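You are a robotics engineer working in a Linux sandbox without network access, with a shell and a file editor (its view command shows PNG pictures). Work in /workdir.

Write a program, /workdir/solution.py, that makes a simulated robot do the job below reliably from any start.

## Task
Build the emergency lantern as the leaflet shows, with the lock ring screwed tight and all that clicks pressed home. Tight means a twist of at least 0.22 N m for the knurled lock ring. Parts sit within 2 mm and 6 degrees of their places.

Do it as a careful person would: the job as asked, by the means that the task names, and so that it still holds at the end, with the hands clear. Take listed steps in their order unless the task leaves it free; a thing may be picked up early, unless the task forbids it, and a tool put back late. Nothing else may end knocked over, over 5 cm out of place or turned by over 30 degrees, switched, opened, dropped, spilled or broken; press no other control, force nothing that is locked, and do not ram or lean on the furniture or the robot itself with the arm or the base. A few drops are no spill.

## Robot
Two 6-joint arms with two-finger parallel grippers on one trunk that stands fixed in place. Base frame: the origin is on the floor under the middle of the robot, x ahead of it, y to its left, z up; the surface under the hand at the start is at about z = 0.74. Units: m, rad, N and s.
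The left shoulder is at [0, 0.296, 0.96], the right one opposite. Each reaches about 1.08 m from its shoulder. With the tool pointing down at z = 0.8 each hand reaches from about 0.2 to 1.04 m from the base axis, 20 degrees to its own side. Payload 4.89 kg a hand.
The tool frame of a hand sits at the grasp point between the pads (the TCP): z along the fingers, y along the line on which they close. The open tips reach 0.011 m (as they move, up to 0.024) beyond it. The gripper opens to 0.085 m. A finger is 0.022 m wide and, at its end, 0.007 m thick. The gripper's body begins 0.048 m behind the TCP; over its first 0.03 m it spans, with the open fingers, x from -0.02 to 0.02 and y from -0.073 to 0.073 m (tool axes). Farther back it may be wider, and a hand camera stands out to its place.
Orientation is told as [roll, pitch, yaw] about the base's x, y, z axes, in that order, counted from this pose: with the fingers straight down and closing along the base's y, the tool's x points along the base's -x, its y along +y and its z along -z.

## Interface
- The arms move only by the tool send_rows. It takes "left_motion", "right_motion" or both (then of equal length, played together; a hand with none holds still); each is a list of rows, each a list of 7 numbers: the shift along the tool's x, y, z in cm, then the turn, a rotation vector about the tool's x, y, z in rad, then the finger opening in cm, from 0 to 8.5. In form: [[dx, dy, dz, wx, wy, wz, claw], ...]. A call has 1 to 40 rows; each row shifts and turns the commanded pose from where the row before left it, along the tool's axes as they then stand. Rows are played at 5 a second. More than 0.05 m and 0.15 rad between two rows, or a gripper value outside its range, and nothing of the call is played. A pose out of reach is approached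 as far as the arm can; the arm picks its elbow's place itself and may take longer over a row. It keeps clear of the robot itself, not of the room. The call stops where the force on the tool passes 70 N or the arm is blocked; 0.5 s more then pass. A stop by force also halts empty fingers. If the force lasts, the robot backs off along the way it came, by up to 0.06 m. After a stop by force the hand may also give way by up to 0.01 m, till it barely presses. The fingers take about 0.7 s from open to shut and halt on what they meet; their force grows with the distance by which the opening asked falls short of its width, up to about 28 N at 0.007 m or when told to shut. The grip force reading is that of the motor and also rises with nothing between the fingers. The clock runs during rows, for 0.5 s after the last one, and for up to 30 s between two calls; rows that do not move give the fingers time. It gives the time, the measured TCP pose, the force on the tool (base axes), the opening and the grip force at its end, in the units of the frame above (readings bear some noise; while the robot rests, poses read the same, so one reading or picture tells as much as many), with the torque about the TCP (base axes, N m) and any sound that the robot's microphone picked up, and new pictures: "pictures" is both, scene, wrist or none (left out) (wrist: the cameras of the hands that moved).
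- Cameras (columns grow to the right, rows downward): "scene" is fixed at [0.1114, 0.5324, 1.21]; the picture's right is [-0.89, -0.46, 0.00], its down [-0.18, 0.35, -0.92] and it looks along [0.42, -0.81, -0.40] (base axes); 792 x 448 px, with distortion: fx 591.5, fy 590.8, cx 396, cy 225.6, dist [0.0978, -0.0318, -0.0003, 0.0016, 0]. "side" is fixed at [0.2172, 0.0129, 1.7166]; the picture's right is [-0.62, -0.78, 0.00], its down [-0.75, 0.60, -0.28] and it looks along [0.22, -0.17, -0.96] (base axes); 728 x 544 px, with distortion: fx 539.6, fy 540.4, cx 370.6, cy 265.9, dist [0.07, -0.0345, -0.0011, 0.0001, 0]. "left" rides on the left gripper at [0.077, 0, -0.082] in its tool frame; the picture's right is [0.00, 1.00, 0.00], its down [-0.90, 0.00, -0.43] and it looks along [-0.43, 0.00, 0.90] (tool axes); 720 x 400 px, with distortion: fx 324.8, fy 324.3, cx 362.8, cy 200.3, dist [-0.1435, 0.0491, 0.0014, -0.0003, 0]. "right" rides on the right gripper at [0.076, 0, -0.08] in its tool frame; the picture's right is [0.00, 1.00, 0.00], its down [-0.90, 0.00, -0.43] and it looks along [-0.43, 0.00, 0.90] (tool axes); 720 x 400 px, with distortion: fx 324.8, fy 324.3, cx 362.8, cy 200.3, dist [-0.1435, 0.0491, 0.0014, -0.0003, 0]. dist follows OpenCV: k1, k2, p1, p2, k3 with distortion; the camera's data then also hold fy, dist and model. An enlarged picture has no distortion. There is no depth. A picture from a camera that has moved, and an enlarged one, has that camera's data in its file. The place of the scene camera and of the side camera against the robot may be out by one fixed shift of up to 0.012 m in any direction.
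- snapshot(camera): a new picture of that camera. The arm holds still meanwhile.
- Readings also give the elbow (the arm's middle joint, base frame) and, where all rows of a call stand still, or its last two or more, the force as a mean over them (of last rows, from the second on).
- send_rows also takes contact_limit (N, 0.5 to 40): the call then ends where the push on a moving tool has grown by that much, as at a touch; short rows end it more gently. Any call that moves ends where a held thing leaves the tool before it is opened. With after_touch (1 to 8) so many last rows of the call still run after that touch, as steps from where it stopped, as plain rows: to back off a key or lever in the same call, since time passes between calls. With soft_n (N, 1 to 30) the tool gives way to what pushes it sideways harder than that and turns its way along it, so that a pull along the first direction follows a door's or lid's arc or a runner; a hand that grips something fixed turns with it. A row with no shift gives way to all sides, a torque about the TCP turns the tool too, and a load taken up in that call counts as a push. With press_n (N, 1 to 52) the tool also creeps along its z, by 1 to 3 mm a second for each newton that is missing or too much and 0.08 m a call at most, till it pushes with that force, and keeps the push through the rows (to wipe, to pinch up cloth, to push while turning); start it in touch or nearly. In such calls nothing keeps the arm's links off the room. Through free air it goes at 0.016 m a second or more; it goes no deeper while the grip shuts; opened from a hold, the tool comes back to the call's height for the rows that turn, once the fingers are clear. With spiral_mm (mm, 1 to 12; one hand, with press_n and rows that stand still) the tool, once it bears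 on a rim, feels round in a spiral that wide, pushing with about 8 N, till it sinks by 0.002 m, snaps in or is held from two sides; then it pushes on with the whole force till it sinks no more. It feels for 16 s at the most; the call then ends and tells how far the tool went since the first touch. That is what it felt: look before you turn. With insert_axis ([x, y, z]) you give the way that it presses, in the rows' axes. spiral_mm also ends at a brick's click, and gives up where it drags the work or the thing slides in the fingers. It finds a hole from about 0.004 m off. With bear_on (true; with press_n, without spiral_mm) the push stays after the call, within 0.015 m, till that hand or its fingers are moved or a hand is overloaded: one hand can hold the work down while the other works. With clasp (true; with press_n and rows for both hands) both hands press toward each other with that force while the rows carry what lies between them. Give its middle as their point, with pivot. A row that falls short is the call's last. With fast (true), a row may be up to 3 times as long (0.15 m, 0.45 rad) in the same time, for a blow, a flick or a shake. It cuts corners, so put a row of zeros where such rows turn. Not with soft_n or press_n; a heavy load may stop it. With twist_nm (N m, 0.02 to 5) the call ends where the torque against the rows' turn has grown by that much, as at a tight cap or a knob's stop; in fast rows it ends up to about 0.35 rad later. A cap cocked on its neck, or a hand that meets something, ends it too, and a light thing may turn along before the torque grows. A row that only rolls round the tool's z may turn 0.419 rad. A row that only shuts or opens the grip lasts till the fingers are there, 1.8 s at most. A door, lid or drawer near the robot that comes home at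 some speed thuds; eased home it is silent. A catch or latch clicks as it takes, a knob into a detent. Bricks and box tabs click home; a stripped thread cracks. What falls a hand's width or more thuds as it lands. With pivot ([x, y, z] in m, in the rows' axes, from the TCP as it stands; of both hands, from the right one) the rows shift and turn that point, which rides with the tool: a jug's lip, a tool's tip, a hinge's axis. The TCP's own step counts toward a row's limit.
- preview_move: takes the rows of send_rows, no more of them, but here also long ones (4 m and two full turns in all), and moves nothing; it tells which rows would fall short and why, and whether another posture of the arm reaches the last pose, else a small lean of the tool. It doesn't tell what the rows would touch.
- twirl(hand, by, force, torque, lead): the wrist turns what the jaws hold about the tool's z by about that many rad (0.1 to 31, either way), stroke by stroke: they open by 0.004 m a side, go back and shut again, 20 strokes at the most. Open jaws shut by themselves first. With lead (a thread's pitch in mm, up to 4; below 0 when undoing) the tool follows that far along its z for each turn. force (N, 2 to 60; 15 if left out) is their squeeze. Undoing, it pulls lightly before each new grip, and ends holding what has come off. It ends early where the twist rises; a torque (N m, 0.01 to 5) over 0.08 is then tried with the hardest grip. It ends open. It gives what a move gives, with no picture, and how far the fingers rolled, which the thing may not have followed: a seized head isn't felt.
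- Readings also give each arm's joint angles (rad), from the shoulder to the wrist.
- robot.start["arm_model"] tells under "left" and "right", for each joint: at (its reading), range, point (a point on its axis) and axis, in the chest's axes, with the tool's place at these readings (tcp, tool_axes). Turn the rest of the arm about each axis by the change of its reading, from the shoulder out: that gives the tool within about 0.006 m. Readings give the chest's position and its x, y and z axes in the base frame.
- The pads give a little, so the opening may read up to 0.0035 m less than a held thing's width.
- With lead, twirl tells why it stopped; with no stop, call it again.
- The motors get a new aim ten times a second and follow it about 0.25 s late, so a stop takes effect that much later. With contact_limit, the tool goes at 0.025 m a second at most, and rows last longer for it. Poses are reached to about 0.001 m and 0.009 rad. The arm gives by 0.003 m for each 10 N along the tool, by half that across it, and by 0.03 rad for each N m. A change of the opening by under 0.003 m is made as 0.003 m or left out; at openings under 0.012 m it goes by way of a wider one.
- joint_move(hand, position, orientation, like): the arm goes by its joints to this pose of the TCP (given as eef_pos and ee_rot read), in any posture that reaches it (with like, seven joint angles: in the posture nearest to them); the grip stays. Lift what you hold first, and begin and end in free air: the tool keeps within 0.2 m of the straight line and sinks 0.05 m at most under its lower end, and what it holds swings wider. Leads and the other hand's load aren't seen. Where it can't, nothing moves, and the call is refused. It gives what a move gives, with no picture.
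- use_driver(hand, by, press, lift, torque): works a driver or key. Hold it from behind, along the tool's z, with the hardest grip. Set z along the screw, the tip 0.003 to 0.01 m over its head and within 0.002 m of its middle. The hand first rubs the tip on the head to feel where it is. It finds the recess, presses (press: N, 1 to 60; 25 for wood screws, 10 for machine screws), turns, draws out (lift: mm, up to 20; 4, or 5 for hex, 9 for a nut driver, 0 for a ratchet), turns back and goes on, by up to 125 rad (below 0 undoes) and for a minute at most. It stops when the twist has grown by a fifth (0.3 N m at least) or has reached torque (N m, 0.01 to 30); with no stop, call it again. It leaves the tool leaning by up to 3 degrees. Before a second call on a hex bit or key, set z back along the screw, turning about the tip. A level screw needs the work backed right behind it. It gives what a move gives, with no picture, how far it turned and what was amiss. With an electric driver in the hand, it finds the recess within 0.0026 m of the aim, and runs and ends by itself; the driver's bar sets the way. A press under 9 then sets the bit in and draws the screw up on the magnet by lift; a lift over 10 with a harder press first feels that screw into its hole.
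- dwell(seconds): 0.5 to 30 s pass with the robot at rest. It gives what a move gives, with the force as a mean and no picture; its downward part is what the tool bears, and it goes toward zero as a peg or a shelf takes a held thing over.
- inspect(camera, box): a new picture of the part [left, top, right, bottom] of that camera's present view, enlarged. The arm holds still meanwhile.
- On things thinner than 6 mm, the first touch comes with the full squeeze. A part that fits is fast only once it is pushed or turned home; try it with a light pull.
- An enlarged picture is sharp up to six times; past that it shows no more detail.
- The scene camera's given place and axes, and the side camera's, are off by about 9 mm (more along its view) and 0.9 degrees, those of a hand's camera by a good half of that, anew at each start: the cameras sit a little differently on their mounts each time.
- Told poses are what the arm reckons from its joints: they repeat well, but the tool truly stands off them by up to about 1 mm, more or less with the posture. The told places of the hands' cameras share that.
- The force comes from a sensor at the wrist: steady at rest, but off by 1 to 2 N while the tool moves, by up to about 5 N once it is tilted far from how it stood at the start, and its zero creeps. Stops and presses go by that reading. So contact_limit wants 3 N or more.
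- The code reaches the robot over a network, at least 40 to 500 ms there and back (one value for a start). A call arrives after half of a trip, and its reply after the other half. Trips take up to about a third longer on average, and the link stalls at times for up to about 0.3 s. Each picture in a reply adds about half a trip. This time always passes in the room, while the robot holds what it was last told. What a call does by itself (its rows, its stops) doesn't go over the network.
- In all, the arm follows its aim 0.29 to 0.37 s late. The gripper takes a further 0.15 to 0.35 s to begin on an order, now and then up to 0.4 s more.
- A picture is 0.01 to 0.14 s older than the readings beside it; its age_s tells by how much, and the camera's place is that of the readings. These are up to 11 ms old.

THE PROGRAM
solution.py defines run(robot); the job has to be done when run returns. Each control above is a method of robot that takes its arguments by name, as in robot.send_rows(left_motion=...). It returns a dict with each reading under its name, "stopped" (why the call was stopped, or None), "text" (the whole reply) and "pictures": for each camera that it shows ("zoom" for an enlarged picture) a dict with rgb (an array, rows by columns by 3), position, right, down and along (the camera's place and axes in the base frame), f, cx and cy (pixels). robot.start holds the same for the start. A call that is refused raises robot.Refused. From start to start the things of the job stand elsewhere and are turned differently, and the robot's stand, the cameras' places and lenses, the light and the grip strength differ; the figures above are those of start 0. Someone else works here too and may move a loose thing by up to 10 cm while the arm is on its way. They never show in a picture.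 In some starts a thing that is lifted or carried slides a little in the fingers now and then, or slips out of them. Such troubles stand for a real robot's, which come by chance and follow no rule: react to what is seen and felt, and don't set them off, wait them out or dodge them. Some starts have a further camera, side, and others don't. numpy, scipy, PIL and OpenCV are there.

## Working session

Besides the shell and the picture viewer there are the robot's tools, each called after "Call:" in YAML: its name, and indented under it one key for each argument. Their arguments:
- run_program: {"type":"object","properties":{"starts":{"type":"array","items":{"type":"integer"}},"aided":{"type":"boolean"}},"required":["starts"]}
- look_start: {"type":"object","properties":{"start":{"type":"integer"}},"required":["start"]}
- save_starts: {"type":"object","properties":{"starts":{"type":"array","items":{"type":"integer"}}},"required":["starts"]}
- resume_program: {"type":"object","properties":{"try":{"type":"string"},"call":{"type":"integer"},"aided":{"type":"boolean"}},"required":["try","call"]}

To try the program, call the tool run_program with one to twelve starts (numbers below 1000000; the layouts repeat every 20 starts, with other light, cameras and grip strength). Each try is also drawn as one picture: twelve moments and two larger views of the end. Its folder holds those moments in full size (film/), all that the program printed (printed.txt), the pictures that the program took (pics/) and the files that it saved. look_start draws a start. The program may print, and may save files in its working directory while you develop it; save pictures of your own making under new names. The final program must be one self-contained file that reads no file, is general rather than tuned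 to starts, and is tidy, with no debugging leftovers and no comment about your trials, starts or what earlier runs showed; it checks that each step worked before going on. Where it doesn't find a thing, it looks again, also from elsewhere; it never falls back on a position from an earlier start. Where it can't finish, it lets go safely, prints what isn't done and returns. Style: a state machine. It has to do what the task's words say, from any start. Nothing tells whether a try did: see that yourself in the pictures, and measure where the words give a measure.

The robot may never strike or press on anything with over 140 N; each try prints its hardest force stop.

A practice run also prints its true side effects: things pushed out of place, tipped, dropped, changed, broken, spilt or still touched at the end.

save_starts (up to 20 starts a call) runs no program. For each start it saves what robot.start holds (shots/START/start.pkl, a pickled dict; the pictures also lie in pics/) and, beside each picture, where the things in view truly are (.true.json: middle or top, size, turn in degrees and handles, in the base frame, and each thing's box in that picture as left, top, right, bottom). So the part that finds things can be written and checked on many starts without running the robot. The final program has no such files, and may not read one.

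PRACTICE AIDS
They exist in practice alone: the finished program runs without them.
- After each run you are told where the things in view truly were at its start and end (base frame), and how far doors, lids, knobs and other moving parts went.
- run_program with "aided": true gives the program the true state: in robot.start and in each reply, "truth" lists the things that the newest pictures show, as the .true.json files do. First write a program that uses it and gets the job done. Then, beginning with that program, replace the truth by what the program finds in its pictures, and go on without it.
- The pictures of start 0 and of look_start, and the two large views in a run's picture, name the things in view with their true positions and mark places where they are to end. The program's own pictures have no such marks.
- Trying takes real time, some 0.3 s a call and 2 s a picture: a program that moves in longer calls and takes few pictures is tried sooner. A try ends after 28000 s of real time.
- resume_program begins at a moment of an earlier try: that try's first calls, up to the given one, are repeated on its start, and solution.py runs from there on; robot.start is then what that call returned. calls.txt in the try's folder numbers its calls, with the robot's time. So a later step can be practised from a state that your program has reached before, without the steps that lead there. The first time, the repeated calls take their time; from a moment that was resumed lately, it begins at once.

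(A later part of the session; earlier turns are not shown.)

```bash
cd /workdir; cat src/d_arm.py src/e_bench.py
```

```text
# ---------------------------------------------------------------- arms

class Link:
    """The connection to the robot; it keeps the newest reply."""

    def __init__(self, robot):
        self.robot, self.reply, self.clicks = robot, robot.start, 0

    def call(self, control, **arguments):
        try:
            self.reply = {**self.reply, **getattr(self.robot, control)(**arguments)}
        except self.robot.Refused as refusal:
            raise Trouble(f'{control} was refused: {refusal}') from refusal
        self.clicks += sum(line.startswith('heard') and ('snap' in line or 'click' in line) for line in self.reply['text'].splitlines())
        return self.reply


class Arm:
    UPPER, FORE, OFFSET, WRIST, HAND = 0.425, 0.392, 0.134, 0.1, 0.242

    def __init__(self, link, name):
        start = link.robot.start
        model = start['arm_model'][name]
        self.link, self.name, self.side = link, name, 1 if name == 'left' else -1
        self.base = np.add(start['chest position'], model['point'][0])
        self.limits = np.delete(np.array(model['range']), 2, 0)
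        self.limits[2, 0], self.limits[4] = 0.15, (0.3, np.pi - 0.3)  # not with the elbow or the wrist stretched out
        self.lens = start['pictures'][name]
        self.camera = Camera()
        self.opening, self.aimed = WIDE_OPEN, self.tool
        self.part, self.grip = None, None  # what the hand holds, and the tool's pose in that part's frame

    def reading(self, key):
        return np.array(self.link.reply[f'{self.name}_{key}'])

    @property
    def tool(self):
        return pose(self.reading('eef_pos'), Rotation.from_euler('xyz', self.reading('ee_rot')).as_matrix() @ TOOL_DOWN)

    @property
    def width(self):
        return float(self.reading('width'))

    @property
    def carried(self):
        return self.tool @ inverse(self.grip)

    @property
    def load(self):
        """Points on what the hand holds, in the tool's frame."""
        return apply(inverse(self.grip), self.part.mesh.cloud(8 * MM)) if self.part else np.zeros((0, 3))

    def posture(self, tools):
        """For tool poses (..., 4, 4): the joint angles, how far they are from their limits, and points along the links."""
        x, z = tools[..., :3, 0], tools[..., :3, 2]
        centre = tools[..., :3, 3] - self.HAND * z
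        out = centre - self.base
        radius = np.maximum(norm(out[..., :2]), 1.01 * self.OFFSET)
        heading = np.arctan2(out[..., 1], out[..., 0]) + self.side * np.arcsin(self.OFFSET / radius)
        ahead = np.stack([np.cos(heading), np.sin(heading), 0 * heading], -1)
        left = np.cross(UP, ahead)
        wrist_axis = unit(np.cross(z, left))
        wrist = centre - self.WRIST * wrist_axis
        reach, height = ((wrist - self.base) * ahead).sum(-1), wrist[..., 2] - self.base[2]
        elbow = np.arccos(np.clip((reach ** 2 + height ** 2 - self.UPPER ** 2 - self.FORE ** 2)
                                  / (2 * self.UPPER * self.FORE), -1, 1))
        shoulder = np.arctan2(reach, height) - np.arctan2(self.FORE * np.sin(elbow), self.UPPER + self.FORE * np.cos(elbow))
        pitch = shoulder + elbow + np.arctan2(wrist_axis[..., 2], (wrist_axis * ahead).sum(-1))
        bend = np.arccos(np.clip(-self.side * (z * left).sum(-1), -1, 1))
        roll = self.side * np.arctan2((np.cross(wrist_axis, x) * z).sum(-1), -(wrist_axis * x).sum(-1))
        angles = np.stack([-self.side * heading, shoulder, elbow, pitch, bend, roll], -1)
        spare = np.minimum(angles - self.limits[:, 0], self.limits[:, 1] - angles).min(-1)
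        outward = self.side * left
        joint = self.base + self.UPPER * (np.sin(shoulder)[..., None] * ahead + np.cos(shoulder)[..., None] * UP)
        housing = wrist + self.OFFSET * outward
        links = [joint + 0.015 * outward, (joint + housing) / 2, housing + 0.015 * outward, (housing + wrist) / 2,
                 wrist - 0.012 * wrist_axis, (wrist + centre) / 2, centre - 0.012 * z, centre + 0.06 * z]
        return angles, spare, np.stack(links, -2)

    def line(self, start, goal, step=0.045, angle=0.14):
        """Poses from start (left out) to goal, turning the way round that the last joint allows."""
        (lean_a, yaw_a), (lean_b, yaw_b) = (lean_and_yaw(T[:3, :3] @ TOOL_DOWN) for T in (start, goal))
        change = np.diff(self.posture(np.array([start, goal]))[0], axis=0)[0]
        by_joints = self.side * (change[5] - change[0])
        yaw = by_joints + wrapped(yaw_b - yaw_a - by_joints)
        shift = goal[:3, 3] - start[:3, 3]
        count = int(np.ceil(max(norm(shift) / step, (norm(lean_b - lean_a) + abs(yaw)) / angle, 1e-6)))
        shares = (np.r_[0.5:count, count] if count > 2 else np.arange(1, count + 1)) / count
        return [pose(start[:3, 3] + s * shift, turn(lean_a + s * (lean_b - lean_a)) @ turn([0, 0, yaw_a + s * yaw]) @ TOOL_DOWN)
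                for s in shares]

    def send(self, rows, **options):
        """Plays rows of (shift, turn) with the present opening; returns why they were stopped, if they were."""
        for row in rows:
            self.aimed = self.aimed @ pose(row[:3], turn(row[3:]))
        rows = [[*(100 * float(v) for v in row[:3]), *map(float, row[3:]), 100 * self.opening] for row in rows]
        for k in range(0, len(rows), 40):
            if self.link.call('send_rows', **{f'{self.name}_motion': rows[k:k + 40]}, **options)['stopped']:
                break
        # The arm lands within a step of its resolution from the aim; only a larger miss is taken in full.
        miss = twist(inverse(self.aimed) @ self.tool)
        miss *= np.repeat([1 if norm(part) > step else 0.25 for part, step in ((miss[:3], MM), (miss[3:], 0.009))], 3)
        self.aimed = self.aimed @ pose(miss[:3], turn(miss[3:]))
        return self.link.reply['stopped']

    def follow(self, poses, **options):
        steps = [twist(inverse(a) @ b) for a, b in zip([self.aimed] + poses, poses)]
        return self.send(steps + [np.zeros(6)] * 2, **options)

    def glide(self, *goals, step=0.045):
        """Moves through free air along straight lines."""
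        poses = []
        for goal in goals:
            poses += self.line(poses[-1] if poses else self.aimed, goal, step)
        stopped = self.follow(poses)
        if stopped:
            raise Trouble(stopped)

    def aim(self, goal):
        """Goes slowly to a pose close by, and makes up for a miss."""
        for _ in range(3):
            self.glide(goal, step=0.015)
            distance, angle = apart(self.tool, goal)
            if distance < 0.75 * MM and angle < 0.008:
                break

    def feel(self, goal, limit, step=2 * MM):
        """Moves straight toward a pose until the push has grown by limit; returns whether it did."""
        return bool(self.follow(self.line(self.aimed, goal, step), contact_limit=limit))

    def set_opening(self, opening):
        self.opening = float(np.clip(opening, 0, WIDE_OPEN))
        return self.send([np.zeros(6)] * 2)

    def picture(self, centre=None, size=None, box=None):
        """An enlarged picture about `size` high round a point, or of a box of the plain picture."""
        lens = self.lens
        if box is None:
            point = apply(inverse(self.tool @ self.camera.mount), centre)
            depth = max(point[2], 0.05)
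            middle = cv2.projectPoints(np.array([[*point[:2], depth]]), np.zeros(3), np.zeros(3),
                                       np.array([[lens['f'], 0, lens['cx']], [0, lens['f'], lens['cy']], [0, 0, 1]]),
                                       np.array(lens['dist']))[0].ravel()
            whole = np.array(lens['rgb'].shape[1::-1])
            half = whole / 2 * np.clip(size * lens['f'] / depth / whole[1], 1 / 6, 1)
            middle = np.clip(middle, half, whole - half)
            box = [*(middle - half), *(middle + half)]
        for _ in range(3):
            before = self.tool
            shot = self.link.call('inspect', camera=self.name, box=[int(round(v)) for v in box])['pictures']['zoom']
            distance, angle = apart(before, self.tool)
            if distance < 0.25 * MM and angle < 0.0021:
                break
        return View(shot['rgb'], shot['f'], (shot['cx'], shot['cy']), self.tool, self.width, self.camera)


# ---------------------------------------------------------------- the bench

class Bench:
    """What is known to stand where."""

    def __init__(self):
        self.boards, self.poses, self.built = [], {}, []

    @property
    def gap(self):
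        """The middle of the strip of table between the boards."""
        return (self.boards[0][:3, 3] + self.boards[1][:3, 3]) / 2

    def things(self, *without):
        return [(PARTS[name].mesh, T) for name, T in self.poses.items() if name not in without] + list(zip(STANDS, self.boards))

    def group(self, name):
        """The parts that move together with this one."""
        return self.built if name in self.built else [name]

    def put(self, name, T):
        change = T @ inverse(self.poses.setdefault(name, T))
        for member in self.group(name):
            self.poses[member] = change @ self.poses[member]

    def seat(self, part):
        return self.poses[part.host] @ part.seat


@lru_cache(None)
def hand_points(narrow_mm, wide_mm):
    """Points on the finger ends, close together, and on the rest of the hand, as it goes from one opening to another."""
    fine = np.vstack([gripper_mesh(opening).cloud(3 * MM) for opening in {narrow_mm, wide_mm}])
    coarse, limit = gripper_mesh(wide_mm).cloud(8 * MM), tip_of(wide_mm * MM) - 30 * MM
    return np.float32(fine[fine[:, 2] > limit]), np.float32(coarse[coarse[:, 2] <= limit])


class Terrain:
    """How high everything stands, as a map, with the leaflet, the cloth and the wall as places to keep out of."""

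    def __init__(self, bench, *without):
        right = bench.boards[0][:3, 3]
        self.corner = right[:2] + [-0.45, -0.3]
        x, y = np.ogrid[-0.45:0.45:MM, -0.3:0.9:MM]
        leaflet = np.minimum((x - 0.195) * 2.1, 0.27) * ((y > -0.03) & (y < 0.48))
        cloth = np.minimum(2 * np.minimum(y - 0.62, x + 0.06), 0.14)
        self.heights = np.float32(TABLE + np.maximum(np.maximum(leaflet, cloth), y < -0.243))
        self.wall = right[1] - 0.243
        drawn = np.zeros_like(self.heights)
        faces = np.concatenate([apply(T, mesh.points)[mesh.quads[mesh.normals @ T[2, :3] > 0.05]]
                                for mesh, T in bench.things(*without) + [(BOARD.mesh, T) for T in bench.boards]])
        for face in faces[np.argsort(faces[..., 2].max(1))]:
            cv2.fillConvexPoly(drawn, np.int32((face[:, 1::-1] - self.corner[::-1]) / MM * 16), float(face[:, 2].max()), shift=4)
        self.heights = np.maximum(self.heights, drawn)
        self.widened = {0: self.heights}

    def room(self, points, margin_mm):
        """How far points are above whatever stands within a margin of them."""
        if margin_mm not in self.widened:
            form = cv2.MORPH_ELLIPSE if margin_mm < 8 else cv2.MORPH_RECT
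            self.widened[margin_mm] = cv2.dilate(self.heights, cv2.getStructuringElement(form, (2 * margin_mm + 1,) * 2))
        i, j = (np.clip(((points[..., k] - float(self.corner[k])) / MM + 0.5).astype(np.int32), 0, self.heights.shape[k] - 1) for k in (0, 1))
        return points[..., 2] - self.widened[margin_mm][i, j]

    def clears(self, tools, points, margin_mm, over):
        """For each tool pose, whether the points of the hand keep clear."""
        tools = np.float32(tools)
        return self.room(points @ tools[:, :3, :3].transpose(0, 2, 1) + tools[:, None, :3, 3], margin_mm).min(1) > over

    def reachable(self, arm, tools, reserve=1):
        """For each tool pose, whether the arm gets there with its links clear; a goal wants more reserve than a path."""
        _, spare, links = arm.posture(tools)
        return (spare > 0.04 + 0.11 * reserve) & (self.room(links, 40).min(-1) > 0.04 + 0.01 * reserve) \
            & (links[..., 1].min(-1) > self.wall + 0.059 + 0.006 * reserve)

    def passable(self, arm, tools, margin_mm, reserve=1):
        """For each tool pose, whether the arm and the hand, with what it holds, have room there."""
        points = np.vstack([gripper_mesh(round(opening / MM)).cloud(8 * MM) for opening in {arm.width, arm.opening}] + [arm.load])
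        return self.reachable(arm, tools, reserve) & self.clears(tools, points, margin_mm, margin_mm * MM)

    def route(self, arm, goal):
        """Way points to a goal: straight if that is free, else up, over and down."""
        start = arm.tool

        def free(a, b, margin_mm, floor=0.):
            tools = np.array([a] + arm.line(a, b, 0.015, 0.1))
            lowest = (tools[:, 2, :3] @ np.vstack([arm.load, [0, 0, 0.025]]).T).min(1) + tools[:, 2, 3]
            return lowest.min() > floor and self.passable(arm, tools, margin_mm, 0).all()

        def drawn_in(T, height, pull):
            toward = unit((arm.base - T[:3, 3]) * [1, 1, 0]) + [0, 0.5 * (T[1, 3] < self.wall + 0.2), 0]
            return pose([*(T[:3, 3] + pull * toward)[:2], max(height, T[2, 3])], T[:3, :3])

        # Long moves stay higher than any loose part, which may have been put somewhere else meanwhile.
        floor = TABLE + 0.07 if apart(start, goal)[0] > 0.1 else 0
        if free(start, goal, 10, floor):
            return [goal]
        for pull in (0, 0.04, 0.08, 0.14, 0.2):
            for height in np.arange(min(start[2, 3], goal[2, 3]), 1.16, 0.025):
                ups = [[raised(T, 0.5 * max(height - T[2, 3], 0)), drawn_in(T, height, pull)] for T in (start, goal)]
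                if free(ups[0][1], ups[1][1], 15, floor) and (pull == 0 or all(free(*pair, 4) for pair in ups)):
                    return (ups[0] + ups[1][::-1] if pull else [ups[0][1], ups[1][1]]) + [goal]
        raise Trouble('there is no free way for the arm')


def way_out(tool):
    """Upward, as nearly as the hand can go without brushing what lies between its fingers."""
    return unit(UP - tool[..., :3, 1] * tool[..., 2:3, 1])


@dataclass
class Plan:
    arm: Arm
    grip: np.ndarray  # the tool's pose in the part's frame
    width: float
    gap: float  # between each pad and the part as the hand comes down
    place: np.ndarray  # the part's pose where the hand lets go
    room: float  # how far each pad may back off there
    final: bool  # whether that is in the seat, and not on the way to another grip
    cost: float


class Holds:
    """All grips on a part at one pose, and what each would cost each arm; a cost is a lower bound until it is checked."""
    CLEARANCES = (2.5, 1, 0.7, 1), (4, 2, 1.2, 0.3), (7, 4, 2, 0)  # gap, margin beside, margin below, cost

    def __init__(self, terrain, arms, part, T, rise):
        grips, self.widths, _ = part.grips
        self.terrain, self.tools = terrain, (T @ part.symmetries)[:, None] @ grips
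        tilt = np.arccos(np.clip(-self.tools[..., 2, 2], -1, 1))
        left = (tilt < np.radians(62)) & (abs(self.tools[..., 2, 1]) < 0.45)
        for width in np.unique(self.widths):
            chosen = left & (self.widths == width)
            corners = np.unique(gripper_mesh(round(width / MM)).points, axis=0)
            left[chosen] = terrain.clears(self.tools[chosen], np.float32(corners), 1, 0.7 * MM)
        self.costs, self.gaps = np.full((len(arms), *left.shape), np.inf), np.zeros(left.shape)
        tools = self.tools[left]
        for costs, arm in zip(self.costs, arms):
            angles = arm.posture(tools)[0]
            strain = 1.5 * tilt[left] ** 2 + 0.8 * ramp(angles[:, 2], 0.8, 0.3) + 0.01 * angles[:, 5] ** 2
            costs[left] = np.where(terrain.reachable(arm, tools) & terrain.reachable(arm, raised(tools, rise)), strain, np.inf)

    @property
    def bounds(self):
        """For each arm and grip, the cost with the part the best way round."""
        return self.costs.min(1)

    def check(self, arms, grips):
        """Works out the room for the best way round of these grips; returns whether that was known of all."""
        ways = self.costs[arms, :, grips].argmin(1)
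        ways, grips = np.unique([ways, grips], axis=1)
        ways, grips = (index[self.gaps[ways, grips] == 0] for index in (ways, grips))
        for width in np.unique(self.widths[grips]):
            chosen = self.widths[grips] == width
            tools, extra, gaps = self.tools[ways[chosen], grips[chosen]], np.full(chosen.sum(), np.inf), np.full(chosen.sum(), -1.)
            left = np.arange(len(tools))
            for gap, beside, below, cost in self.CLEARANCES:
                fingers, body = hand_points(round(width / MM), round(width / MM + 2 * gap))
                for back in (0, 0.02):
                    left = left[self.terrain.clears(shifted(tools[left], back * way_out(tools[left])), fingers, beside, below * MM)]
                left = left[self.terrain.clears(tools[left], body, beside + 3, below * MM + MM)]
                extra[left], gaps[left] = cost, gap * MM
            self.costs[:, ways[chosen], grips[chosen]] += extra
            self.gaps[ways[chosen], grips[chosen]] = gaps
        return not len(grips)

    def chosen(self, arm, grip):
        way = self.costs[arm, :, grip].argmin()
        return self.tools[way, grip], self.gaps[way, grip]


class Planner:
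    """Chooses an arm and a grip that suit both where a part lies and where it is to go."""
    DETOUR = 3  # the cost of setting the part down on the way

    def __init__(self, bench, arms, part):
        self.bench, self.arms, self.part = bench, arms, part
        self.terrain = Terrain(bench, part.name)

    def holds(self, T, rise=0.07):
        return Holds(self.terrain, self.arms, self.part, T, rise)

    def free_spots(self, count):
        """Level places to set the part down, with room all round, between the boards if possible."""
        x, y = np.mgrid[-0.15:0.12:0.01, -0.33:0.33:0.01]
        spots = self.bench.gap + np.column_stack([x.ravel(), y.ravel(), 0 * x.ravel()])
        spots[:, 2] -= self.terrain.room(spots, 0)
        rim = np.vstack([circle(share * (self.part.mesh.radius + 5 * MM), n=24) for share in (0.35, 0.7, 1)]) @ np.eye(2, 3)
        spots = spots[(abs(self.terrain.room(spots[:, None] + rim, 2)).max(1) < MM) & (spots[:, 2] < BOARD_TOP + MM)]
        room = sum(self.terrain.room(spots, margin) > -8 * MM for margin in (25, 35, 45, 60, 75)) - 6 * norm(spots - self.bench.gap)
        chosen = []
        for spot in spots[np.argsort(-room)]:
            if len(chosen) < count and all(norm(spot - other) > 0.1 for other in chosen):
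                chosen.append(spot)
        return chosen

    def bounds(self, here, there):
        return here.bounds + there.bounds + self.part.grips[2]

    def between(self, here, there, final):
        """The cheapest plan with a grip that has room at both ends, or None."""
        while True:
            total = self.bounds(here, there)
            best = np.argsort(total, axis=None)[:min(40, np.isfinite(total).sum())]
            if not len(best):
                return None
            arms, grips = np.unravel_index(best, total.shape)
            if all([end.check(arms[:1], grips[:1]) for end in (here, there)]):
                (tool, gap), (goal, room) = (end.chosen(arms[0], grips[0]) for end in (here, there))
                grip = inverse(self.bench.poses[self.part.name]) @ tool
                return Plan(self.arms[arms[0]], grip, self.part.grips[1][grips[0]], gap, goal @ inverse(grip), room, final, total.min())
            here.check(arms, grips)
            there.check(arms, grips)

    def cost(self, here, there):
        plan = self.between(here, there, False)
        return plan.cost if plan else np.inf

    def plan(self, goals):
        """The first move of the cheapest way to one of the goals, by way of up to two other places."""
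        part, here = self.part, self.holds(self.bench.poses[self.part.name])
        ends = [self.holds(goal, part.entry + 0.04) for goal in goals]
        plans = [plan for plan in (self.between(here, end, True) for end in ends) if plan]
        if all(plan.cost > 6.5 for plan in plans):
            yaws = [0] if part.ways == ROUND else np.arange(8) * np.pi / 4
            stops = [self.holds(part.placed(spot, lying(side, yaw))) for spot in self.free_spots(3) for side in part.stands for yaw in yaws]
            onward = [self.DETOUR + min(self.cost(stop, end) for end in ends) for stop in stops]
            for stop, rest in zip(stops, onward):
                plan = self.between(here, stop, False)
                if plan:
                    further = [self.DETOUR + self.bounds(stop, other).min() + last for other, last in zip(stops, onward) if last < rest - self.DETOUR]
                    plan.cost += min([rest] + further)
                    plans.append(plan)
        best = min(plans, key=lambda plan: plan.cost, default=None)
        if best is None or best.cost == np.inf:
            raise Trouble(f'no grip takes the {part.name} to its seat')
        return best
```

```bash
cd /workdir; cat src/f_workshop.py src/g_machine.py
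```

```text
# ---------------------------------------------------------------- moving and looking

class Workshop:
    """Takes the hands from place to place, looks at things, and keeps the bench up to date."""
    SEEN = 0.4  # the score from which a part counts as found

    def __init__(self, robot):
        self.link, self.bench = Link(robot), Bench()
        self.arms = self.right, self.left = Arm(self.link, 'right'), Arm(self.link, 'left')

    def terrain(self, arm):
        return Terrain(self.bench, *(self.bench.group(arm.part.name) if arm.part else ()))

    def park(self, arm):
        goal = hand_down(arm.base + [0.25, 0, 0.17])
        if apart(arm.tool, goal)[0] > 0.02:
            arm.glide(*self.terrain(arm).route(arm, goal))

    def travel(self, arm, goal):
        self.park(self.left if arm is self.right else self.right)
        arm.glide(*self.terrain(arm).route(arm, goal))

    def over(self, arm, tool, way, least):
        """The first pose with room all round on the way out from a pose."""
        tools = np.array([shifted(tool, distance * way) for distance in np.arange(least, 0.17, 0.005)])
        return tools[np.argmax(self.terrain(arm).passable(arm, tools, 12, 0))]

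    def nearest_arm(self, point):
        return min(self.arms, key=lambda arm: norm(arm.base - point))

    def calibrate(self, arm):
        """Fits the hand's camera to its finger pads, with the table behind them; returns a picture of the table."""
        attempts = []
        for y, yaw in product((0.33, 0.22, 0.27) if arm is self.right else (-0.1, -0.2, 0), (0, 0.6 * arm.side)):
            start, goal = arm.tool, hand_down([0.46, -y, 1.13], yaw)
            arm.glide(raised(start, max(0, 1.1 - start[2, 3])), goal)
            arm.camera = Camera()
            arm.camera.balance(arm.picture(box=[0, 0, 720, 400]).rgb)
            support = arm.camera.calibrate([arm.picture(box=box) for box in ([170, 190, 570, 400], [110, 220, 340, 400], [400, 220, 630, 400])])
            attempts.append((support, arm.camera))
            if support > 0.72:
                break
        support, arm.camera = max(attempts, key=first)
        if support < 0.55:
            raise Trouble(f'the {arm.name} camera does not show its fingers clearly')
        return arm.picture(box=[0, 0, 720, 400])

    def scan(self, arm, centre, yaws):
        """Pictures of the table round a point, from two or more sides."""
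        views = []
        for yaw in yaws:
            ahead = turn(yaw * UP)[:, 0]
            tools = np.array([hand_down(centre - (0.093 + short) * ahead + [0, aside, 0.259], yaw)
                              for aside in (0, 0.03, 0.06, 0.1) for short in (0, 0.04, 0.08)])
            fine = self.terrain(arm).passable(arm, tools, 15)
            if fine.any():
                self.travel(arm, tools[np.argmax(fine)])
                views += [arm.picture(centre + distance * ahead + 0.01 * UP, 0.23) for distance in (-0.095, 0.085)]
        return views

    def search(self, part, views, *without):
        return Search(part, views, self.bench.things(part.name, *without))

    def find(self, part):
        """Looks for a part round the place where it was last seen, then all over the bench."""
        bench = self.bench
        last = bench.poses.pop(part.name)[:3, 3] * [1, 1, 0] + TABLE * UP if part.name in bench.poses else bench.gap
        for centre, reach in ((last, 0.14), *((bench.gap + [0, y, 0], 0.21) for y in (0, -0.22, 0.22))):
            arm = self.nearest_arm(centre)
            search = self.search(part, self.scan(arm, centre, (-0.7 * arm.side, 0.2 * arm.side, 1.2 * arm.side)))
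            found = (0, None)
            for rests in (part.rests, tuple(side for side in SIDES if side not in part.rests)):
                if found[0] < 1.5 * self.SEEN:
                    found = max(found, search.within(centre[:2] - reach, centre[:2] + reach, rests), key=first)
            note('find', part.name, *found, search.views)
            if found[0] > self.SEEN:
                bench.poses[part.name] = found[1]
                return
        raise Trouble(f'the {part.name} is nowhere to be seen')

    def viewpoints(self, arm, part, count):
        """Poses from which the hand's camera sees a part close up, from sides as different as can be."""
        point, radius = apply(self.bench.poses[part.name], part.mesh.middle), part.mesh.radius
        options = list(product(np.arange(12) * np.pi / 6, (0.35, 0), (0, 0.04, 0.09), (0, -0.07, 0.07)))
        tools = np.array([hand_down(point, yaw) @ pose(R=turn([0, -lean, 0])) @ pose([0, aside, -0.055 - radius - back])
                          for yaw, lean, back, aside in options])
        rays = unit((tools @ arm.camera.mount)[:, :3, 3] - point)
        sight = Terrain(self.bench, *self.bench.group(part.name)).room(point + rays[:, None] * np.arange(0.01, 0.15, 0.005)[:, None], 2)
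        costs = np.array([0.5 * (0.35 - lean) + 4 * back + 2 * abs(aside) for _, lean, back, aside in options]) + (sight.min(1) < 0)
        costs[~self.terrain(arm).passable(arm, tools, 15)] = np.inf
        chosen = []
        for _ in range(count):
            best = np.argmin(costs + 1.5 * np.max(rays @ rays[chosen].T, axis=1, initial=0))
            if costs[best] < np.inf:
                chosen.append(best)
                costs[best] = np.inf
        rolls = arm.posture(tools)[0][:, 5]
        return tools[sorted(chosen, key=lambda k: -abs(rolls[k] - rolls[chosen].min()))]

    def picture_of(self, arm, part, T=None, spare=1.):
        T = self.bench.poses[part.name] if T is None else T
        return arm.picture(apply(T, part.mesh.middle), spare * (0.025 + 1.7 * part.mesh.radius))

    def close_views(self, arm, part, count):
        views = []
        for tool in self.viewpoints(arm, part, count):
            self.travel(arm, tool)
            views.append(self.picture_of(arm, part))
        return views

    def locate(self, arm, part):
        """Looks at a loose part from three sides and notes how it lies."""
        search = self.search(part, self.close_views(arm, part, 3))
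        score, T = search.polished(search.fitted(self.bench.poses[part.name], (4, 2, 1, 0.6)), tuple(SIDES))
        note('locate', part.name, score, T, search.views)
        if score < self.SEEN:
            raise Trouble(f'the {part.name} is not where it was')
        self.bench.poses[part.name] = T

    def refit(self, part, views, slack=(3 * MM, 3 * MM, MM, 0.003, 0.003, 0.04), *without):
        """Notes where a part that stands on something is now; returns how well the pictures show it."""
        search = self.search(part, views, *without)
        score, T = search.fitted(self.bench.poses[part.name], (3, 1.5, 0.8, 0.5), slack)
        note('refit', part.name, score, T, views, self.bench.poses[part.name])
        score = edge_support(part.mesh, T, views, search.blockers)[0]
        note('outline', f'{score:.2f}')
        if score > 0.6 * self.SEEN:
            self.bench.put(part.name, T)
        return score

    def check_grip(self, arm):
        """Looks at how the part sits between the fingers; returns the picture."""
        part = arm.part
        view = self.picture_of(arm, part, arm.carried)
        search, frame = self.search(part, [view]), view.tool @ pose(0.012 * UP)
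        firm, slid = (search.judged(fit(part.mesh, arm.carried, [view], frame, slack, np.array(reaches) * MM, search.blockers)) for slack, reaches in (
            ((0.12 * MM, 0.15 * MM, 0.08 * MM, 0.002, 0.003, 0.002), (1, 0.6, 0.4)), ((2 * MM, 0.3 * MM, 2 * MM, 0.01, 0.06, 0.01), (2.5, 1.3, 0.7, 0.4))))
        note('grip', part.name, *firm, [view], arm.carried, frame)
        note('slid', part.name, *slid, [], arm.carried, frame)
        score, T = slid if slid[0] > firm[0] + 0.1 else firm
        arm.grip = inverse(T) @ view.tool
        self.bench.poses[part.name] = T
        return view


class Handling(Workshop):
    """Picks parts up, sets them down and fits them."""

    def pick(self, part, plan):
        arm = plan.arm
        arm.opening = min(plan.width + 2 * plan.gap, WIDE_OPEN)
        way = way_out(self.bench.poses[part.name] @ plan.grip)
        self.travel(arm, self.over(arm, self.bench.poses[part.name] @ plan.grip, way, 0.03))
        before = self.bench.poses[part.name]
        if self.refit(part, [self.picture_of(arm, part)], (2 * MM, 2 * MM, 0.03 * MM, 0.001, 0.001, 0.01)) < 0.6 * self.SEEN:
            raise Trouble(f'the {part.name} is no longer where it was')
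        if part.ways == ROUND:
            self.bench.poses[part.name] = shifted(before, (self.bench.poses[part.name] - before)[:3, 3])
        tool = self.bench.poses[part.name] @ plan.grip
        arm.aim(shifted(tool, (norm((arm.tool - tool)[:3, 3]) - 8 * MM) * way))
        arm.feel(tool, 5, 4 * MM)
        note('reach', tool, arm)
        if norm((arm.tool - tool)[:3, 3]) > 3 * MM:
            raise Trouble(f'the fingers met something on the way to the {part.name}')
        off = twist(inverse(tool) @ arm.tool) * [1, 0, 1, 0, 1, 0]
        arm.set_opening(0)
        note('closed', tool, arm)
        if not -4 * MM < arm.width - plan.width < 1.5 * MM:
            raise Trouble(f'the fingers did not close on the {part.name}')
        arm.part, arm.grip = part, plan.grip @ pose(off[:3], turn(off[3:]))
        arm.feel(raised(arm.aimed, 0.015), 15, 3 * MM)
        arm.glide(self.over(arm, arm.tool, UP, 0.02))
        self.check_grip(arm)

    def release(self, arm, plan):
        part = arm.part
        self.bench.poses[part.name] = arm.carried
        arm.set_opening(plan.width + 2 * plan.room)
        arm.part = None
        self.withdraw(arm)

    def withdraw(self, arm):
        arm.glide(self.over(arm, arm.tool, way_out(arm.tool), 0.02), step=0.015)

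    def set_down(self, plan):
        arm = plan.arm
        self.travel(arm, self.over(arm, plan.place @ arm.grip, UP, 0.03))
        self.check_grip(arm)
        arm.aim(raised(plan.place @ arm.grip, 5 * MM))
        arm.feel(raised(plan.place @ arm.grip, -4 * MM), 3, MM)
        note('down', plan.place @ arm.grip, arm)
        self.release(arm, plan)

    def insert(self, plan):
        arm, part = plan.arm, plan.arm.part
        host, way = PARTS[part.host], inverse(self.bench.seat(part)) @ plan.place

        def goal(height=0.):
            return raised(self.bench.seat(part) @ way @ arm.grip, height)

        hover = self.over(arm, goal(), UP, part.entry + 0.02)
        outlook = shifted(hover, 0.05 * UP - 0.03 * hover[:3, 0] * [1, 1, 0])
        self.travel(arm, outlook if self.terrain(arm).passable(arm, outlook[None], 12)[0] else hover)
        self.bench.poses[part.name] = arm.carried
        self.refit(host, [self.picture_of(arm, host)])
        self.check_grip(arm)
        arm.aim(goal(hover[2, 3] - goal()[2, 3]))
        arm.aim(goal(part.entry + 4 * MM))
        note('aim', goal(), arm)
        self.check_grip(arm)
        for limit in (5, 12):
            arm.feel(goal(-limit / 2.5 * MM - 3 * MM), limit, 1.5 * MM)
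            note('push', goal(), arm, limit)
        self.picture_of(arm, part, arm.carried)
        self.release(arm, plan)
        self.bench.poses[part.name] = self.bench.seat(part) @ way

    def press(self, part):
        """Presses a part home with the finger tips; returns how far it then stands over its seat."""
        height, opening = np.array(part.press) * MM
        seat = self.bench.seat(part)
        yaws = np.arange(4) * np.pi / 2 if opening == 0 else (0, np.pi)
        tools = np.array([seat @ hand_down((height + tip_of(opening)) * UP, yaw) for yaw in yaws])
        terrain = Terrain(self.bench, part.name)
        fingers, body = hand_points(round(opening / MM), round(opening / MM))
        free = terrain.clears(raised(tools, MM), fingers, 2, 0) & terrain.clears(tools, body, 4, MM)
        options = [(abs(arm.posture(tool)[0][5]) + 5 * apart(arm.tool, tool)[0], arm, tool) for arm in self.arms for tool in tools[free]
                   if terrain.reachable(arm, np.array([tool, raised(tool, 0.05)])).all()]
        if not options:
            raise Trouble(f'no hand gets at the {part.name} to press it')
        _, arm, tool = min(options, key=first)
        arm.opening = opening
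        self.travel(arm, raised(tool, 0.03))
        arm.aim(raised(tool, 0.015))
        for limit in (4, 10, 16, 24, 33):
            arm.feel(raised(tool, -0.015), limit, 1.5 * MM)
            note('press', tool, arm, limit)
        proud = arm.tool[2, 3] - tool[2, 3]
        self.withdraw(arm)
        return proud

    def seat_error(self, arm, part):
        """Looks from two sides at how far a part is off its seat: the shift and the angle."""
        host = PARTS[part.host]
        views, wide, arm.opening = [], [], WIDE_OPEN
        for tool in self.viewpoints(arm, part, 2):
            self.travel(arm, tool)
            views.append(self.picture_of(arm, part))
            wide.append(self.picture_of(arm, host))
        self.refit(host, wide)
        expected = self.bench.poses[part.name]
        score, T = self.search(part, views).fitted(expected, (4, 2, 1, 0.5))
        note('seated', part.name, score, T, views, expected)
# ---------------------------------------------------------------- the job

class Job:
    """The state machine. Each state is a method that returns the next state."""

    def __init__(self, robot):
        self.shop = Handling(robot)
        self.bench = self.shop.bench
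        self.part, self.plan, self.overviews = None, None, []
        self.setbacks = Counter()

    def run(self, state):
        while state:
            try:
                state = state()
            except Trouble as trouble:
                print(f'{state.__name__}: {trouble}')
                self.setbacks[self.part] += 1
                state = self.recover if self.setbacks[self.part] < 4 else None

    def calibrate(self):
        self.overviews = [self.shop.calibrate(arm) for arm in (self.shop.left, self.shop.right)]
        return self.survey

    def survey(self):
        shop, bench = self.shop, self.bench
        bench.boards = find_boards(self.overviews)
        centres = bench.boards[0][:3, 3], bench.gap, bench.boards[1][:3, 3]
        views = shop.scan(shop.right, centres[0], (0, -1.57)) + shop.scan(shop.right, centres[1], (-0.6, 1))
        views += shop.scan(shop.left, centres[2], (0, 1.57))
        bench.boards = [Search(BOARD, views, []).fitted(T, (8, 4, 2, 1), [0.01, 0.01, 0.5 * MM, 0.001, 0.001, 0.05])[1] for T in bench.boards]
        for name in EASIEST_FIRST:
            centre = centres[0 if name in LAMP_PARTS else 1 if name == 'chassis' else 2]
            score, T = shop.search(PARTS[name], views).within(centre[:2] - [0.19, 0.21], centre[:2] + [0.18, 0.21], PARTS[name].rests)
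            note('survey', name, score, T, [])
            bench.poses[name] = T
        return self.choose

    def choose(self):
        self.part = next((part for name, part in PARTS.items() if name not in self.bench.built), None)
        return self.locate if self.part else None

    def make_plan(self):
        part = self.part
        goals = [self.bench.seat(part)] if part.host else [pose(self.bench.gap + [-0.07, 0.01, 0])]
        return Planner(self.bench, self.shop.arms, part).plan(goals)

    def recover(self):
        for arm in self.shop.arms:
            if arm.part:
                return None
            if arm.tool[2, 3] < TABLE + 0.15:
                arm.set_opening(arm.opening or arm.width + 8 * MM)
                self.shop.withdraw(arm)
        return self.find

    def find(self):
        self.shop.find(self.part)
        return self.locate

    def locate(self):
        self.shop.locate(self.make_plan().arm, self.part)
        self.plan = self.make_plan()
        return self.pick

    def pick(self):
        self.shop.pick(self.part, self.plan)
        return self.insert if self.plan.final and self.part.host else self.set_down

    def set_down(self):
        self.shop.set_down(self.plan)
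        if not self.plan.final:
            return self.locate
        self.shop.locate(self.plan.arm, self.part)
        self.bench.built.append(self.part.name)
        return self.choose

    def insert(self):
        self.shop.insert(self.plan)
        self.bench.built.append(self.part.name)
        return self.press if self.part.press else self.verify

    def press(self):
        self.shop.press(self.part)
        return self.verify

    def verify(self):
        self.shop.seat_error(self.plan.arm, self.part)
        return self.choose


def run(robot):
    job = Job(robot)
    job.run(job.calibrate)
```

```bash
cd /workdir; cat dev/build.sh dev/hooks.py dev/lib.py dev/show.py; cat /tmp/t11.py
```

```text
#!/bin/bash
# build.sh final | build.sh [STOP=state,part] [RESUME=path] [EXP=file] [KEEP=0] [VERBOSE=1]
cd /workdir
if [ "$1" = final ]; then cat src/*.py | grep -v '^\s*note(' > solution.py; python3 -m py_compile solution.py; exit; fi
STOP=; STATE=; RESUME=; EXP=; KEEP=1; VERBOSE=0
for a in "$@"; do eval "$a"; done
[ -n "$RESUME" ] && RESUME=$(realpath $RESUME)
{ echo "import os; os.environ.setdefault('OMP_NUM_THREADS','1'); os.environ.setdefault('OPENBLAS_NUM_THREADS','1')"; cat src/*.py; echo; echo "STOP=tuple('$STOP'.split(',')); RESUME='$RESUME'; STATE='$STATE'; KEEP=$KEEP; VERBOSE=$VERBOSE"
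echo "STATES='calibrate survey find locate pick set_down insert press screw verify recover finish give_up'.split()"; cat dev/hooks.py; [ -n "$EXP" ] && cat $EXP; } > solution.py
python3 -m py_compile solution.py


# ======== dev hooks
import pickle as _pk, os as _os, time as _time, io as _io
np.set_printoptions(suppress=True,linewidth=200,precision=1)
_D=dict(calls=0,n=0,job=None,truth={},t0=_time.time())
_log=open('log.txt','a',buffering=1); _print=print
def say(*a): _print(f"[{_D['calls']}]",*a,file=_log)
def print(*a): say('PRINT',*a); _print(*a)
def _f(v,n=1): return '['+' '.join(f'{x:.{n}f}'.replace('-0.0','0').replace('0.0','0') if abs(x)<.05 else f'{x:.{n}f}' for x in v)+']'
def _tw(T): return _f(np.r_[T[:3,3]*1000,np.degrees(turn_vector(T[:3,:3]))])
def _truth(name,T):
    t=[v for k,v in _D['truth'].items() if name in k.split()]
    if not t or T is None: return ''
    t=t[0]; return f"terr {_f((apply(T,PARTS[name].mesh.middle)-t['centre'])*1000,0)} tilt {np.degrees(np.arccos(min(1,T[2,2]))):.0f}/{t['tilt']} yaw {np.degrees(np.arctan2(T[1,0],T[0,0])):.0f}/{t['yaw']}"
def note(kind,*a):
    if not a or isinstance(a[0],str) and len(a)<3: say(kind,*a)
    elif isinstance(a[0],str):
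        name,score,T,views=a[:4]; s=''
        if len(a)>4 and T is not None:
            F=a[5] if len(a)>5 else pose(apply(a[4],PARTS[name].mesh.middle)); s=f'moved {_tw(inverse(F)@T@inverse(a[4])@F)}'
        say(kind,name,f'{score:.2f}',s,_truth(name,T))
        if views and T is not None and KEEP:
            things=_D['job'].bench.things(name)
            _pk.dump(dict(name=name,T=T,before=a[4] if len(a)>4 else None,poses=dict(_D['job'].bench.poses),boards=_D['job'].bench.boards,
                views=[dict(jpg=cv2.imencode('.jpg',v.rgb,[1,97])[1],f=v.f,c=v.centre,tool=v.tool,width=v.width,mount=v.camera.mount,grey=v.camera.grey) for v in views]),open(f"v{_D['calls']:04d}_{kind}_{name}.pkl",'wb'))
    else:
        T,arm=a[:2]; r=arm.link.reply; d=arm.tool
        say(kind,'off',_f((d-T)[:3,3]*1000),_f(np.degrees(turn_vector(d[:3,:3]@T[:3,:3].T))),'F',_f(arm.reading('wrist_force'),0),f'w {arm.width*1000:.1f}',('TOUCH' if 'as was asked' in (r['stopped'] or '') else (r['stopped'] or '')[:120]),*a[2:])
_view=View.__init__
def _vi(self,rgb,f,centre,tool,width,camera): _view(self,rgb,f,centre,tool,width,camera); self.width=width
View.__init__=_vi
_call=Link.call
def _c(self,control,**k):
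    _D['calls']+=1; r=_call(self,control,**k)
    for t in r.get('truth',[]) if control=='inspect' else []: _D['truth'][t['name']]=t
    for l in r['text'].split('\n'):
        if any(w in l.lower() for w in('sound','click','thud','heard','slid','fell','short','crack')): say('   >>',l[:200])
    if VERBOSE: open('replies.txt','a').write(f"#{_D['calls']} {control} { {a:b for a,b in k.items() if 'motion' not in a} }\n{r['text']}\n")
    return r
Link.call=_c
class _P(_pk.Pickler):
    def persistent_id(self,o):
        if isinstance(o,Part): return ('part',o.name)
        if isinstance(o,Link): return ('link',)
        if isinstance(o,View): return ('none',)
        if isinstance(o,np.ndarray) and o.size>100000: return ('shape',o.shape)
    def reducer_override(self,o):
        if type(o).__name__ in globals() and type(o) is globals()[type(o).__name__] and type(o).__name__ in('Job','Handling','Workshop','Bench','Arm','Camera','Plan'):
            return dict,(),None,None,iter([('__cls',type(o).__name__),*o.__dict__.items()])
        return NotImplemented
def _revive(o,memo):
    if id(o) in memo: return memo[id(o)]
    if type(o) is dict and '__cls' in o:
        n=memo[id(o)]=object.__new__(globals()[o['__cls']]); n.__dict__.update({k:_revive(v,memo) for k,v in o.items() if k!='__cls'}); return n
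    if type(o) is Counter: return o
    if type(o) in(list,tuple): n=memo[id(o)]=type(o)(_revive(v,memo) for v in o); return n
    return o
def _wrap(name):
    f=getattr(Job,name)
    def g(self):
        _D['job']=self; say('==',name,self.part.name if self.part else '',f"clock {self.shop.link.reply['clock']:.0f} real {_time.time()-_D['t0']:.0f} cpu {_time.process_time():.0f}",
            f"{self.plan.arm.name} cost {self.plan.cost:.1f} w {self.plan.width*1000:.0f} gap {self.plan.gap*1000:.0f}/{self.plan.room*1000:.0f} tilt {np.degrees(np.arccos(np.clip(-(self.bench.poses[self.part.name]@self.plan.grip)[2,2],-1,1))):.0f}/{np.degrees(np.arccos(np.clip(-(self.plan.place@self.plan.grip)[2,2],-1,1))):.0f} final {self.plan.final} grip {(self.plan.grip[:3,3]*1000).round(1)}" if name=='pick' else '')
        with open(f"s{_D['calls']:04d}_{name}.pkl",'wb') as o: _P(o).dump((self,name,_D['calls']))
        if (name,self.part and self.part.name)==STOP: return None
        return f(self)
    g.__name__=name; setattr(Job,name,g)
for _n in STATES:
    if hasattr(Job,_n): _wrap(_n)
_run=run
def run(robot):
    for t in robot.start.get('truth',[]): _D['truth'][t['name']]=t
    if not RESUME: return _run(robot)
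    link=Link(robot)
    class U(_pk.Unpickler):
        def persistent_load(self,p): return PARTS[p[1]] if p[0]=='part' else link if p[0]=='link' else None if p[0]=='none' else np.zeros(p[1],np.uint8)
    job,name,_D['calls']=U(open(RESUME,'rb')).load(); job=_revive(job,{}); _D['job']=job
    for a in job.shop.arms:
        if abs(a.limits[5,1])<3: a.limits=a.limits+[-.15,.15]; a.limits[2,0],a.limits[4]=.15,(.3,np.pi-.3)
    if 'experiment' in globals(): return experiment(job)
    job.run(getattr(job,STATE or name))
"""dev helper: loads the src modules and survey logs"""
import glob,pickle,sys,os,time
os.environ.setdefault('OMP_NUM_THREADS','1'); os.environ.setdefault('OPENBLAS_NUM_THREADS','1')
for f in sorted(glob.glob('/workdir/src/*.py')): exec(compile(open(f).read(),f,'exec'))
cv2.setNumThreads(1)
np.set_printoptions(suppress=True,linewidth=200,precision=2)
def survey(s):
    L,tr=pickle.load(open(glob.glob(f'/workdir/runs/00[678]_start{s}/log.pkl')[0],'rb'))
    cams={h:Camera() for h in('left','right')}
    return [View(e['rgb'],e['f'],e['c'],e['tool'],e['width'],cams[e['h']]) for e in L],cams,tr
def draw(view,things,blockers=(),img=None,gamma=0.8):
    img=(255*(view.rgb[:,:,::-1]/255.)**gamma).astype(np.uint8).copy() if img is None else img
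    for m,T in things:
        e=Edges(view,m,T,[b for b in blockers if b[0] is not m],most=1200)
        for (u,v),o in zip(view.project(apply(T,e.points)),e.outline): cv2.circle(img,(int(u*16),int(v*16)),10,(0,0,255) if o else (255,255,0),-1,cv2.LINE_AA,4)
    return img
def montage(ims,out,cols=2,sc=1,names=None):
    ims=[cv2.resize(i[::-1,::-1],None,fx=sc,fy=sc,interpolation=cv2.INTER_AREA) for i in ims]
    for i,n in zip(ims,names or []): cv2.putText(i,str(n),(3,14),0,0.45,(0,255,255),1)
    H=max(i.shape[0] for i in ims);W=max(i.shape[1] for i in ims); M=np.zeros((-(-len(ims)//cols)*H,cols*W,3),np.uint8)
    for k,i in enumerate(ims): M[k//cols*H:k//cols*H+i.shape[0],k%cols*W:k%cols*W+i.shape[1]]=i
    cv2.imwrite(out,M)
def tw(T): return np.r_[T[:3,3],turn_vector(T[:3,:3])]*1000
def calibrated(s):
    V,cams,tr=survey(s); cache=f'/tmp/cal{s}.pkl'
    if os.path.exists(cache):
        for h,(m,g) in pickle.load(open(cache,'rb')).items(): cams[h].mount,cams[h].grey=m,g
        return renew(V),cams,tr
    for h,k in(('left',0),('right',4)):
        cams[h].balance(V[k+3].rgb)
        q=cams[h].calibrate(V[k:k+3])
        if q<.7: print('poor calibration',s,h,q)
    pickle.dump({h:(c.mount,c.grey) for h,c in cams.items()},open(cache,'wb'))
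    return renew(V),cams,tr
def truth_of(tr,n): return [v for k,v in tr.items() if n in k.split() or ' ' in n and n in k][0]
def crops(V,part,T,others=(),n=3,px=260,extra=None):
    out=[]; c=apply(T,part.mesh.middle)
    for v in V:
        uv=v.project(c)
        if v.inside(uv,10) and len(out)<n and not v.hidden(apply(inverse(v.pose),c)[None],v.faces([v.gripper]))[0]:
            r=part.mesh.radius*v.scale(c)*1.25; k=px/(2*r)
            w=View(cv2.warpAffine(v.rgb,np.array([[k,0,px/2-k*uv[0]],[0,k,px/2-k*uv[1]]]),(px,px),flags=cv2.INTER_CUBIC),v.f*k,(v.centre-uv)*k+px/2,v.tool,.085,v.camera)
            w.gripper=v.gripper; out.append(draw(w,[(part.mesh,T)],[v.gripper,*others],gamma=.7))
    return out+[np.zeros((px,px,3),np.uint8)]*(n-len(out))
def truth_pose(tr,n):
    t=truth_of(tr,n); T=pose(t['centre'])@spin(np.radians(t['yaw']))@pose(-PARTS[n].mesh.middle)
    if n=='deck': T[2,3]=t['foot_top_z'][1]-.0272
    return T
def detail(S,T):
    m=S.part.mesh; vs=S.showing(T); return np.round([*edge_support(m,T,vs,S.blockers),tone_support(m,T,vs,S.blockers)],2)

def renew(V):
    for v in V: v.pose=v.tool@v.camera.mount; v.from_room=inverse(v.pose); v.maps={}
    return V

def state(f):
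    """loads a pickled Job offline; the arms stand at their aimed poses"""
    class L: pass
    link=L(); link.reply={}; link.clicks=0
    class U(pickle.Unpickler):
        def persistent_load(self,p): return PARTS[p[1]] if p[0]=='part' else link if p[0]=='link' else None
    def rev(o,memo):
        if id(o) in memo: return memo[id(o)]
        if type(o) is dict and '__cls' in o:
            n=memo[id(o)]=object.__new__(globals()[o['__cls']]); n.__dict__.update({k:rev(v,memo) for k,v in o.items() if k!='__cls'}); return n
        if type(o) in(list,tuple): n=memo[id(o)]=type(o)(rev(v,memo) for v in o); return n
        return o
    job=rev(U(open(f,'rb')).load()[0],{})
    for a in job.shop.arms: place(a,a.aimed)
    return job
def place(a,T):
    a.aimed=T; a.link.reply.update({f'{a.name}_eef_pos':T[:3,3],f'{a.name}_ee_rot':Rotation.from_matrix(T[:3,:3]@TOOL_DOWN).as_euler('xyz'),f'{a.name}_width':a.opening})
def note(*a): pass
"""show.py out.png files... : overlays of logged fits (red = fitted), cropped round the part"""
exec(open('/workdir/dev/lib.py').read())
def load(f):
    d=pickle.load(open(f,'rb')); V=[]
    for e in d['views']:
        c=Camera(); c.mount,c.grey=e['mount'],e['grey']; V.append(View(cv2.imdecode(e['jpg'],1),e['f'],e['c'],e['tool'],e['width'],c))
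    b=Bench(); b.poses=d['poses']; b.boards=d['boards']
    return d,V,b
if __name__=='__main__':
    ims=[];names=[]; opt=dict(a.split('=') for a in sys.argv[2:] if '=' in a)
    for f in [a for a in sys.argv[2:] if '=' not in a]:
        d,V,b=load(f)
        for v in V[:int(opt.get('n',9))]:
            im=draw(v,[] if 'raw' in opt else [(PARTS[d['name']].mesh,d[opt.get('T','T')])],[v.gripper,*([] if '_grip_' in f else b.things(d['name']))],gamma=float(opt.get('g',.7)))
            c=int(opt.get('crop',110)); ims.append(im[:,c:720-c]); names.append(os.path.basename(f)[:-4])
    montage(ims,sys.argv[1],int(opt.get('cols',3)),float(opt.get('sc',.8)),names)
exec(open('/workdir/dev/lib.py').read())
class L: pass
link=L(); link.robot=L(); link.robot.start=link.reply=pickle.load(open('/workdir/shots/0/start.pkl','rb'))
arms=[Arm(link,n) for n in('left','right')]

t=time.time(); print({n:len(p.grips[0]) for n,p in PARTS.items()},time.time()-t)
for s in map(int,sys.argv[1:]):
    b=Bench(); b.boards=pickle.load(open(f'/tmp/boards{s}.pkl','rb')); b.poses=pickle.load(open(f'/tmp/found{s}.pkl','rb')); row=[]; t0=time.time()
    for n,p in PARTS.items():
        P=Planner(b,arms,p)
        goal=pose(b.gap+[-.07,0.01,0]) if n=='chassis' else b.seat(p)
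        try:
            pl=P.plan([goal]); T=b.poses[n]@pl.grip
            row.append(f"{n[:4]}:{pl.arm.name[0]}{'' if pl.final else '*'} {pl.cost:.1f} w{pl.width*1000:.0f} g{pl.gap*1000:.0f} t{np.degrees(np.arccos(-T[2,2])):.0f}/{np.degrees(np.arccos(-(pl.place@pl.grip)[2,2].clip(-1,1))):.0f};")
        except Trouble as e: row.append(n+':FAIL;')
        b.poses[n]=goal
    print(s,*row,f'{time.time()-t0:.0f}s',flush=True)
```

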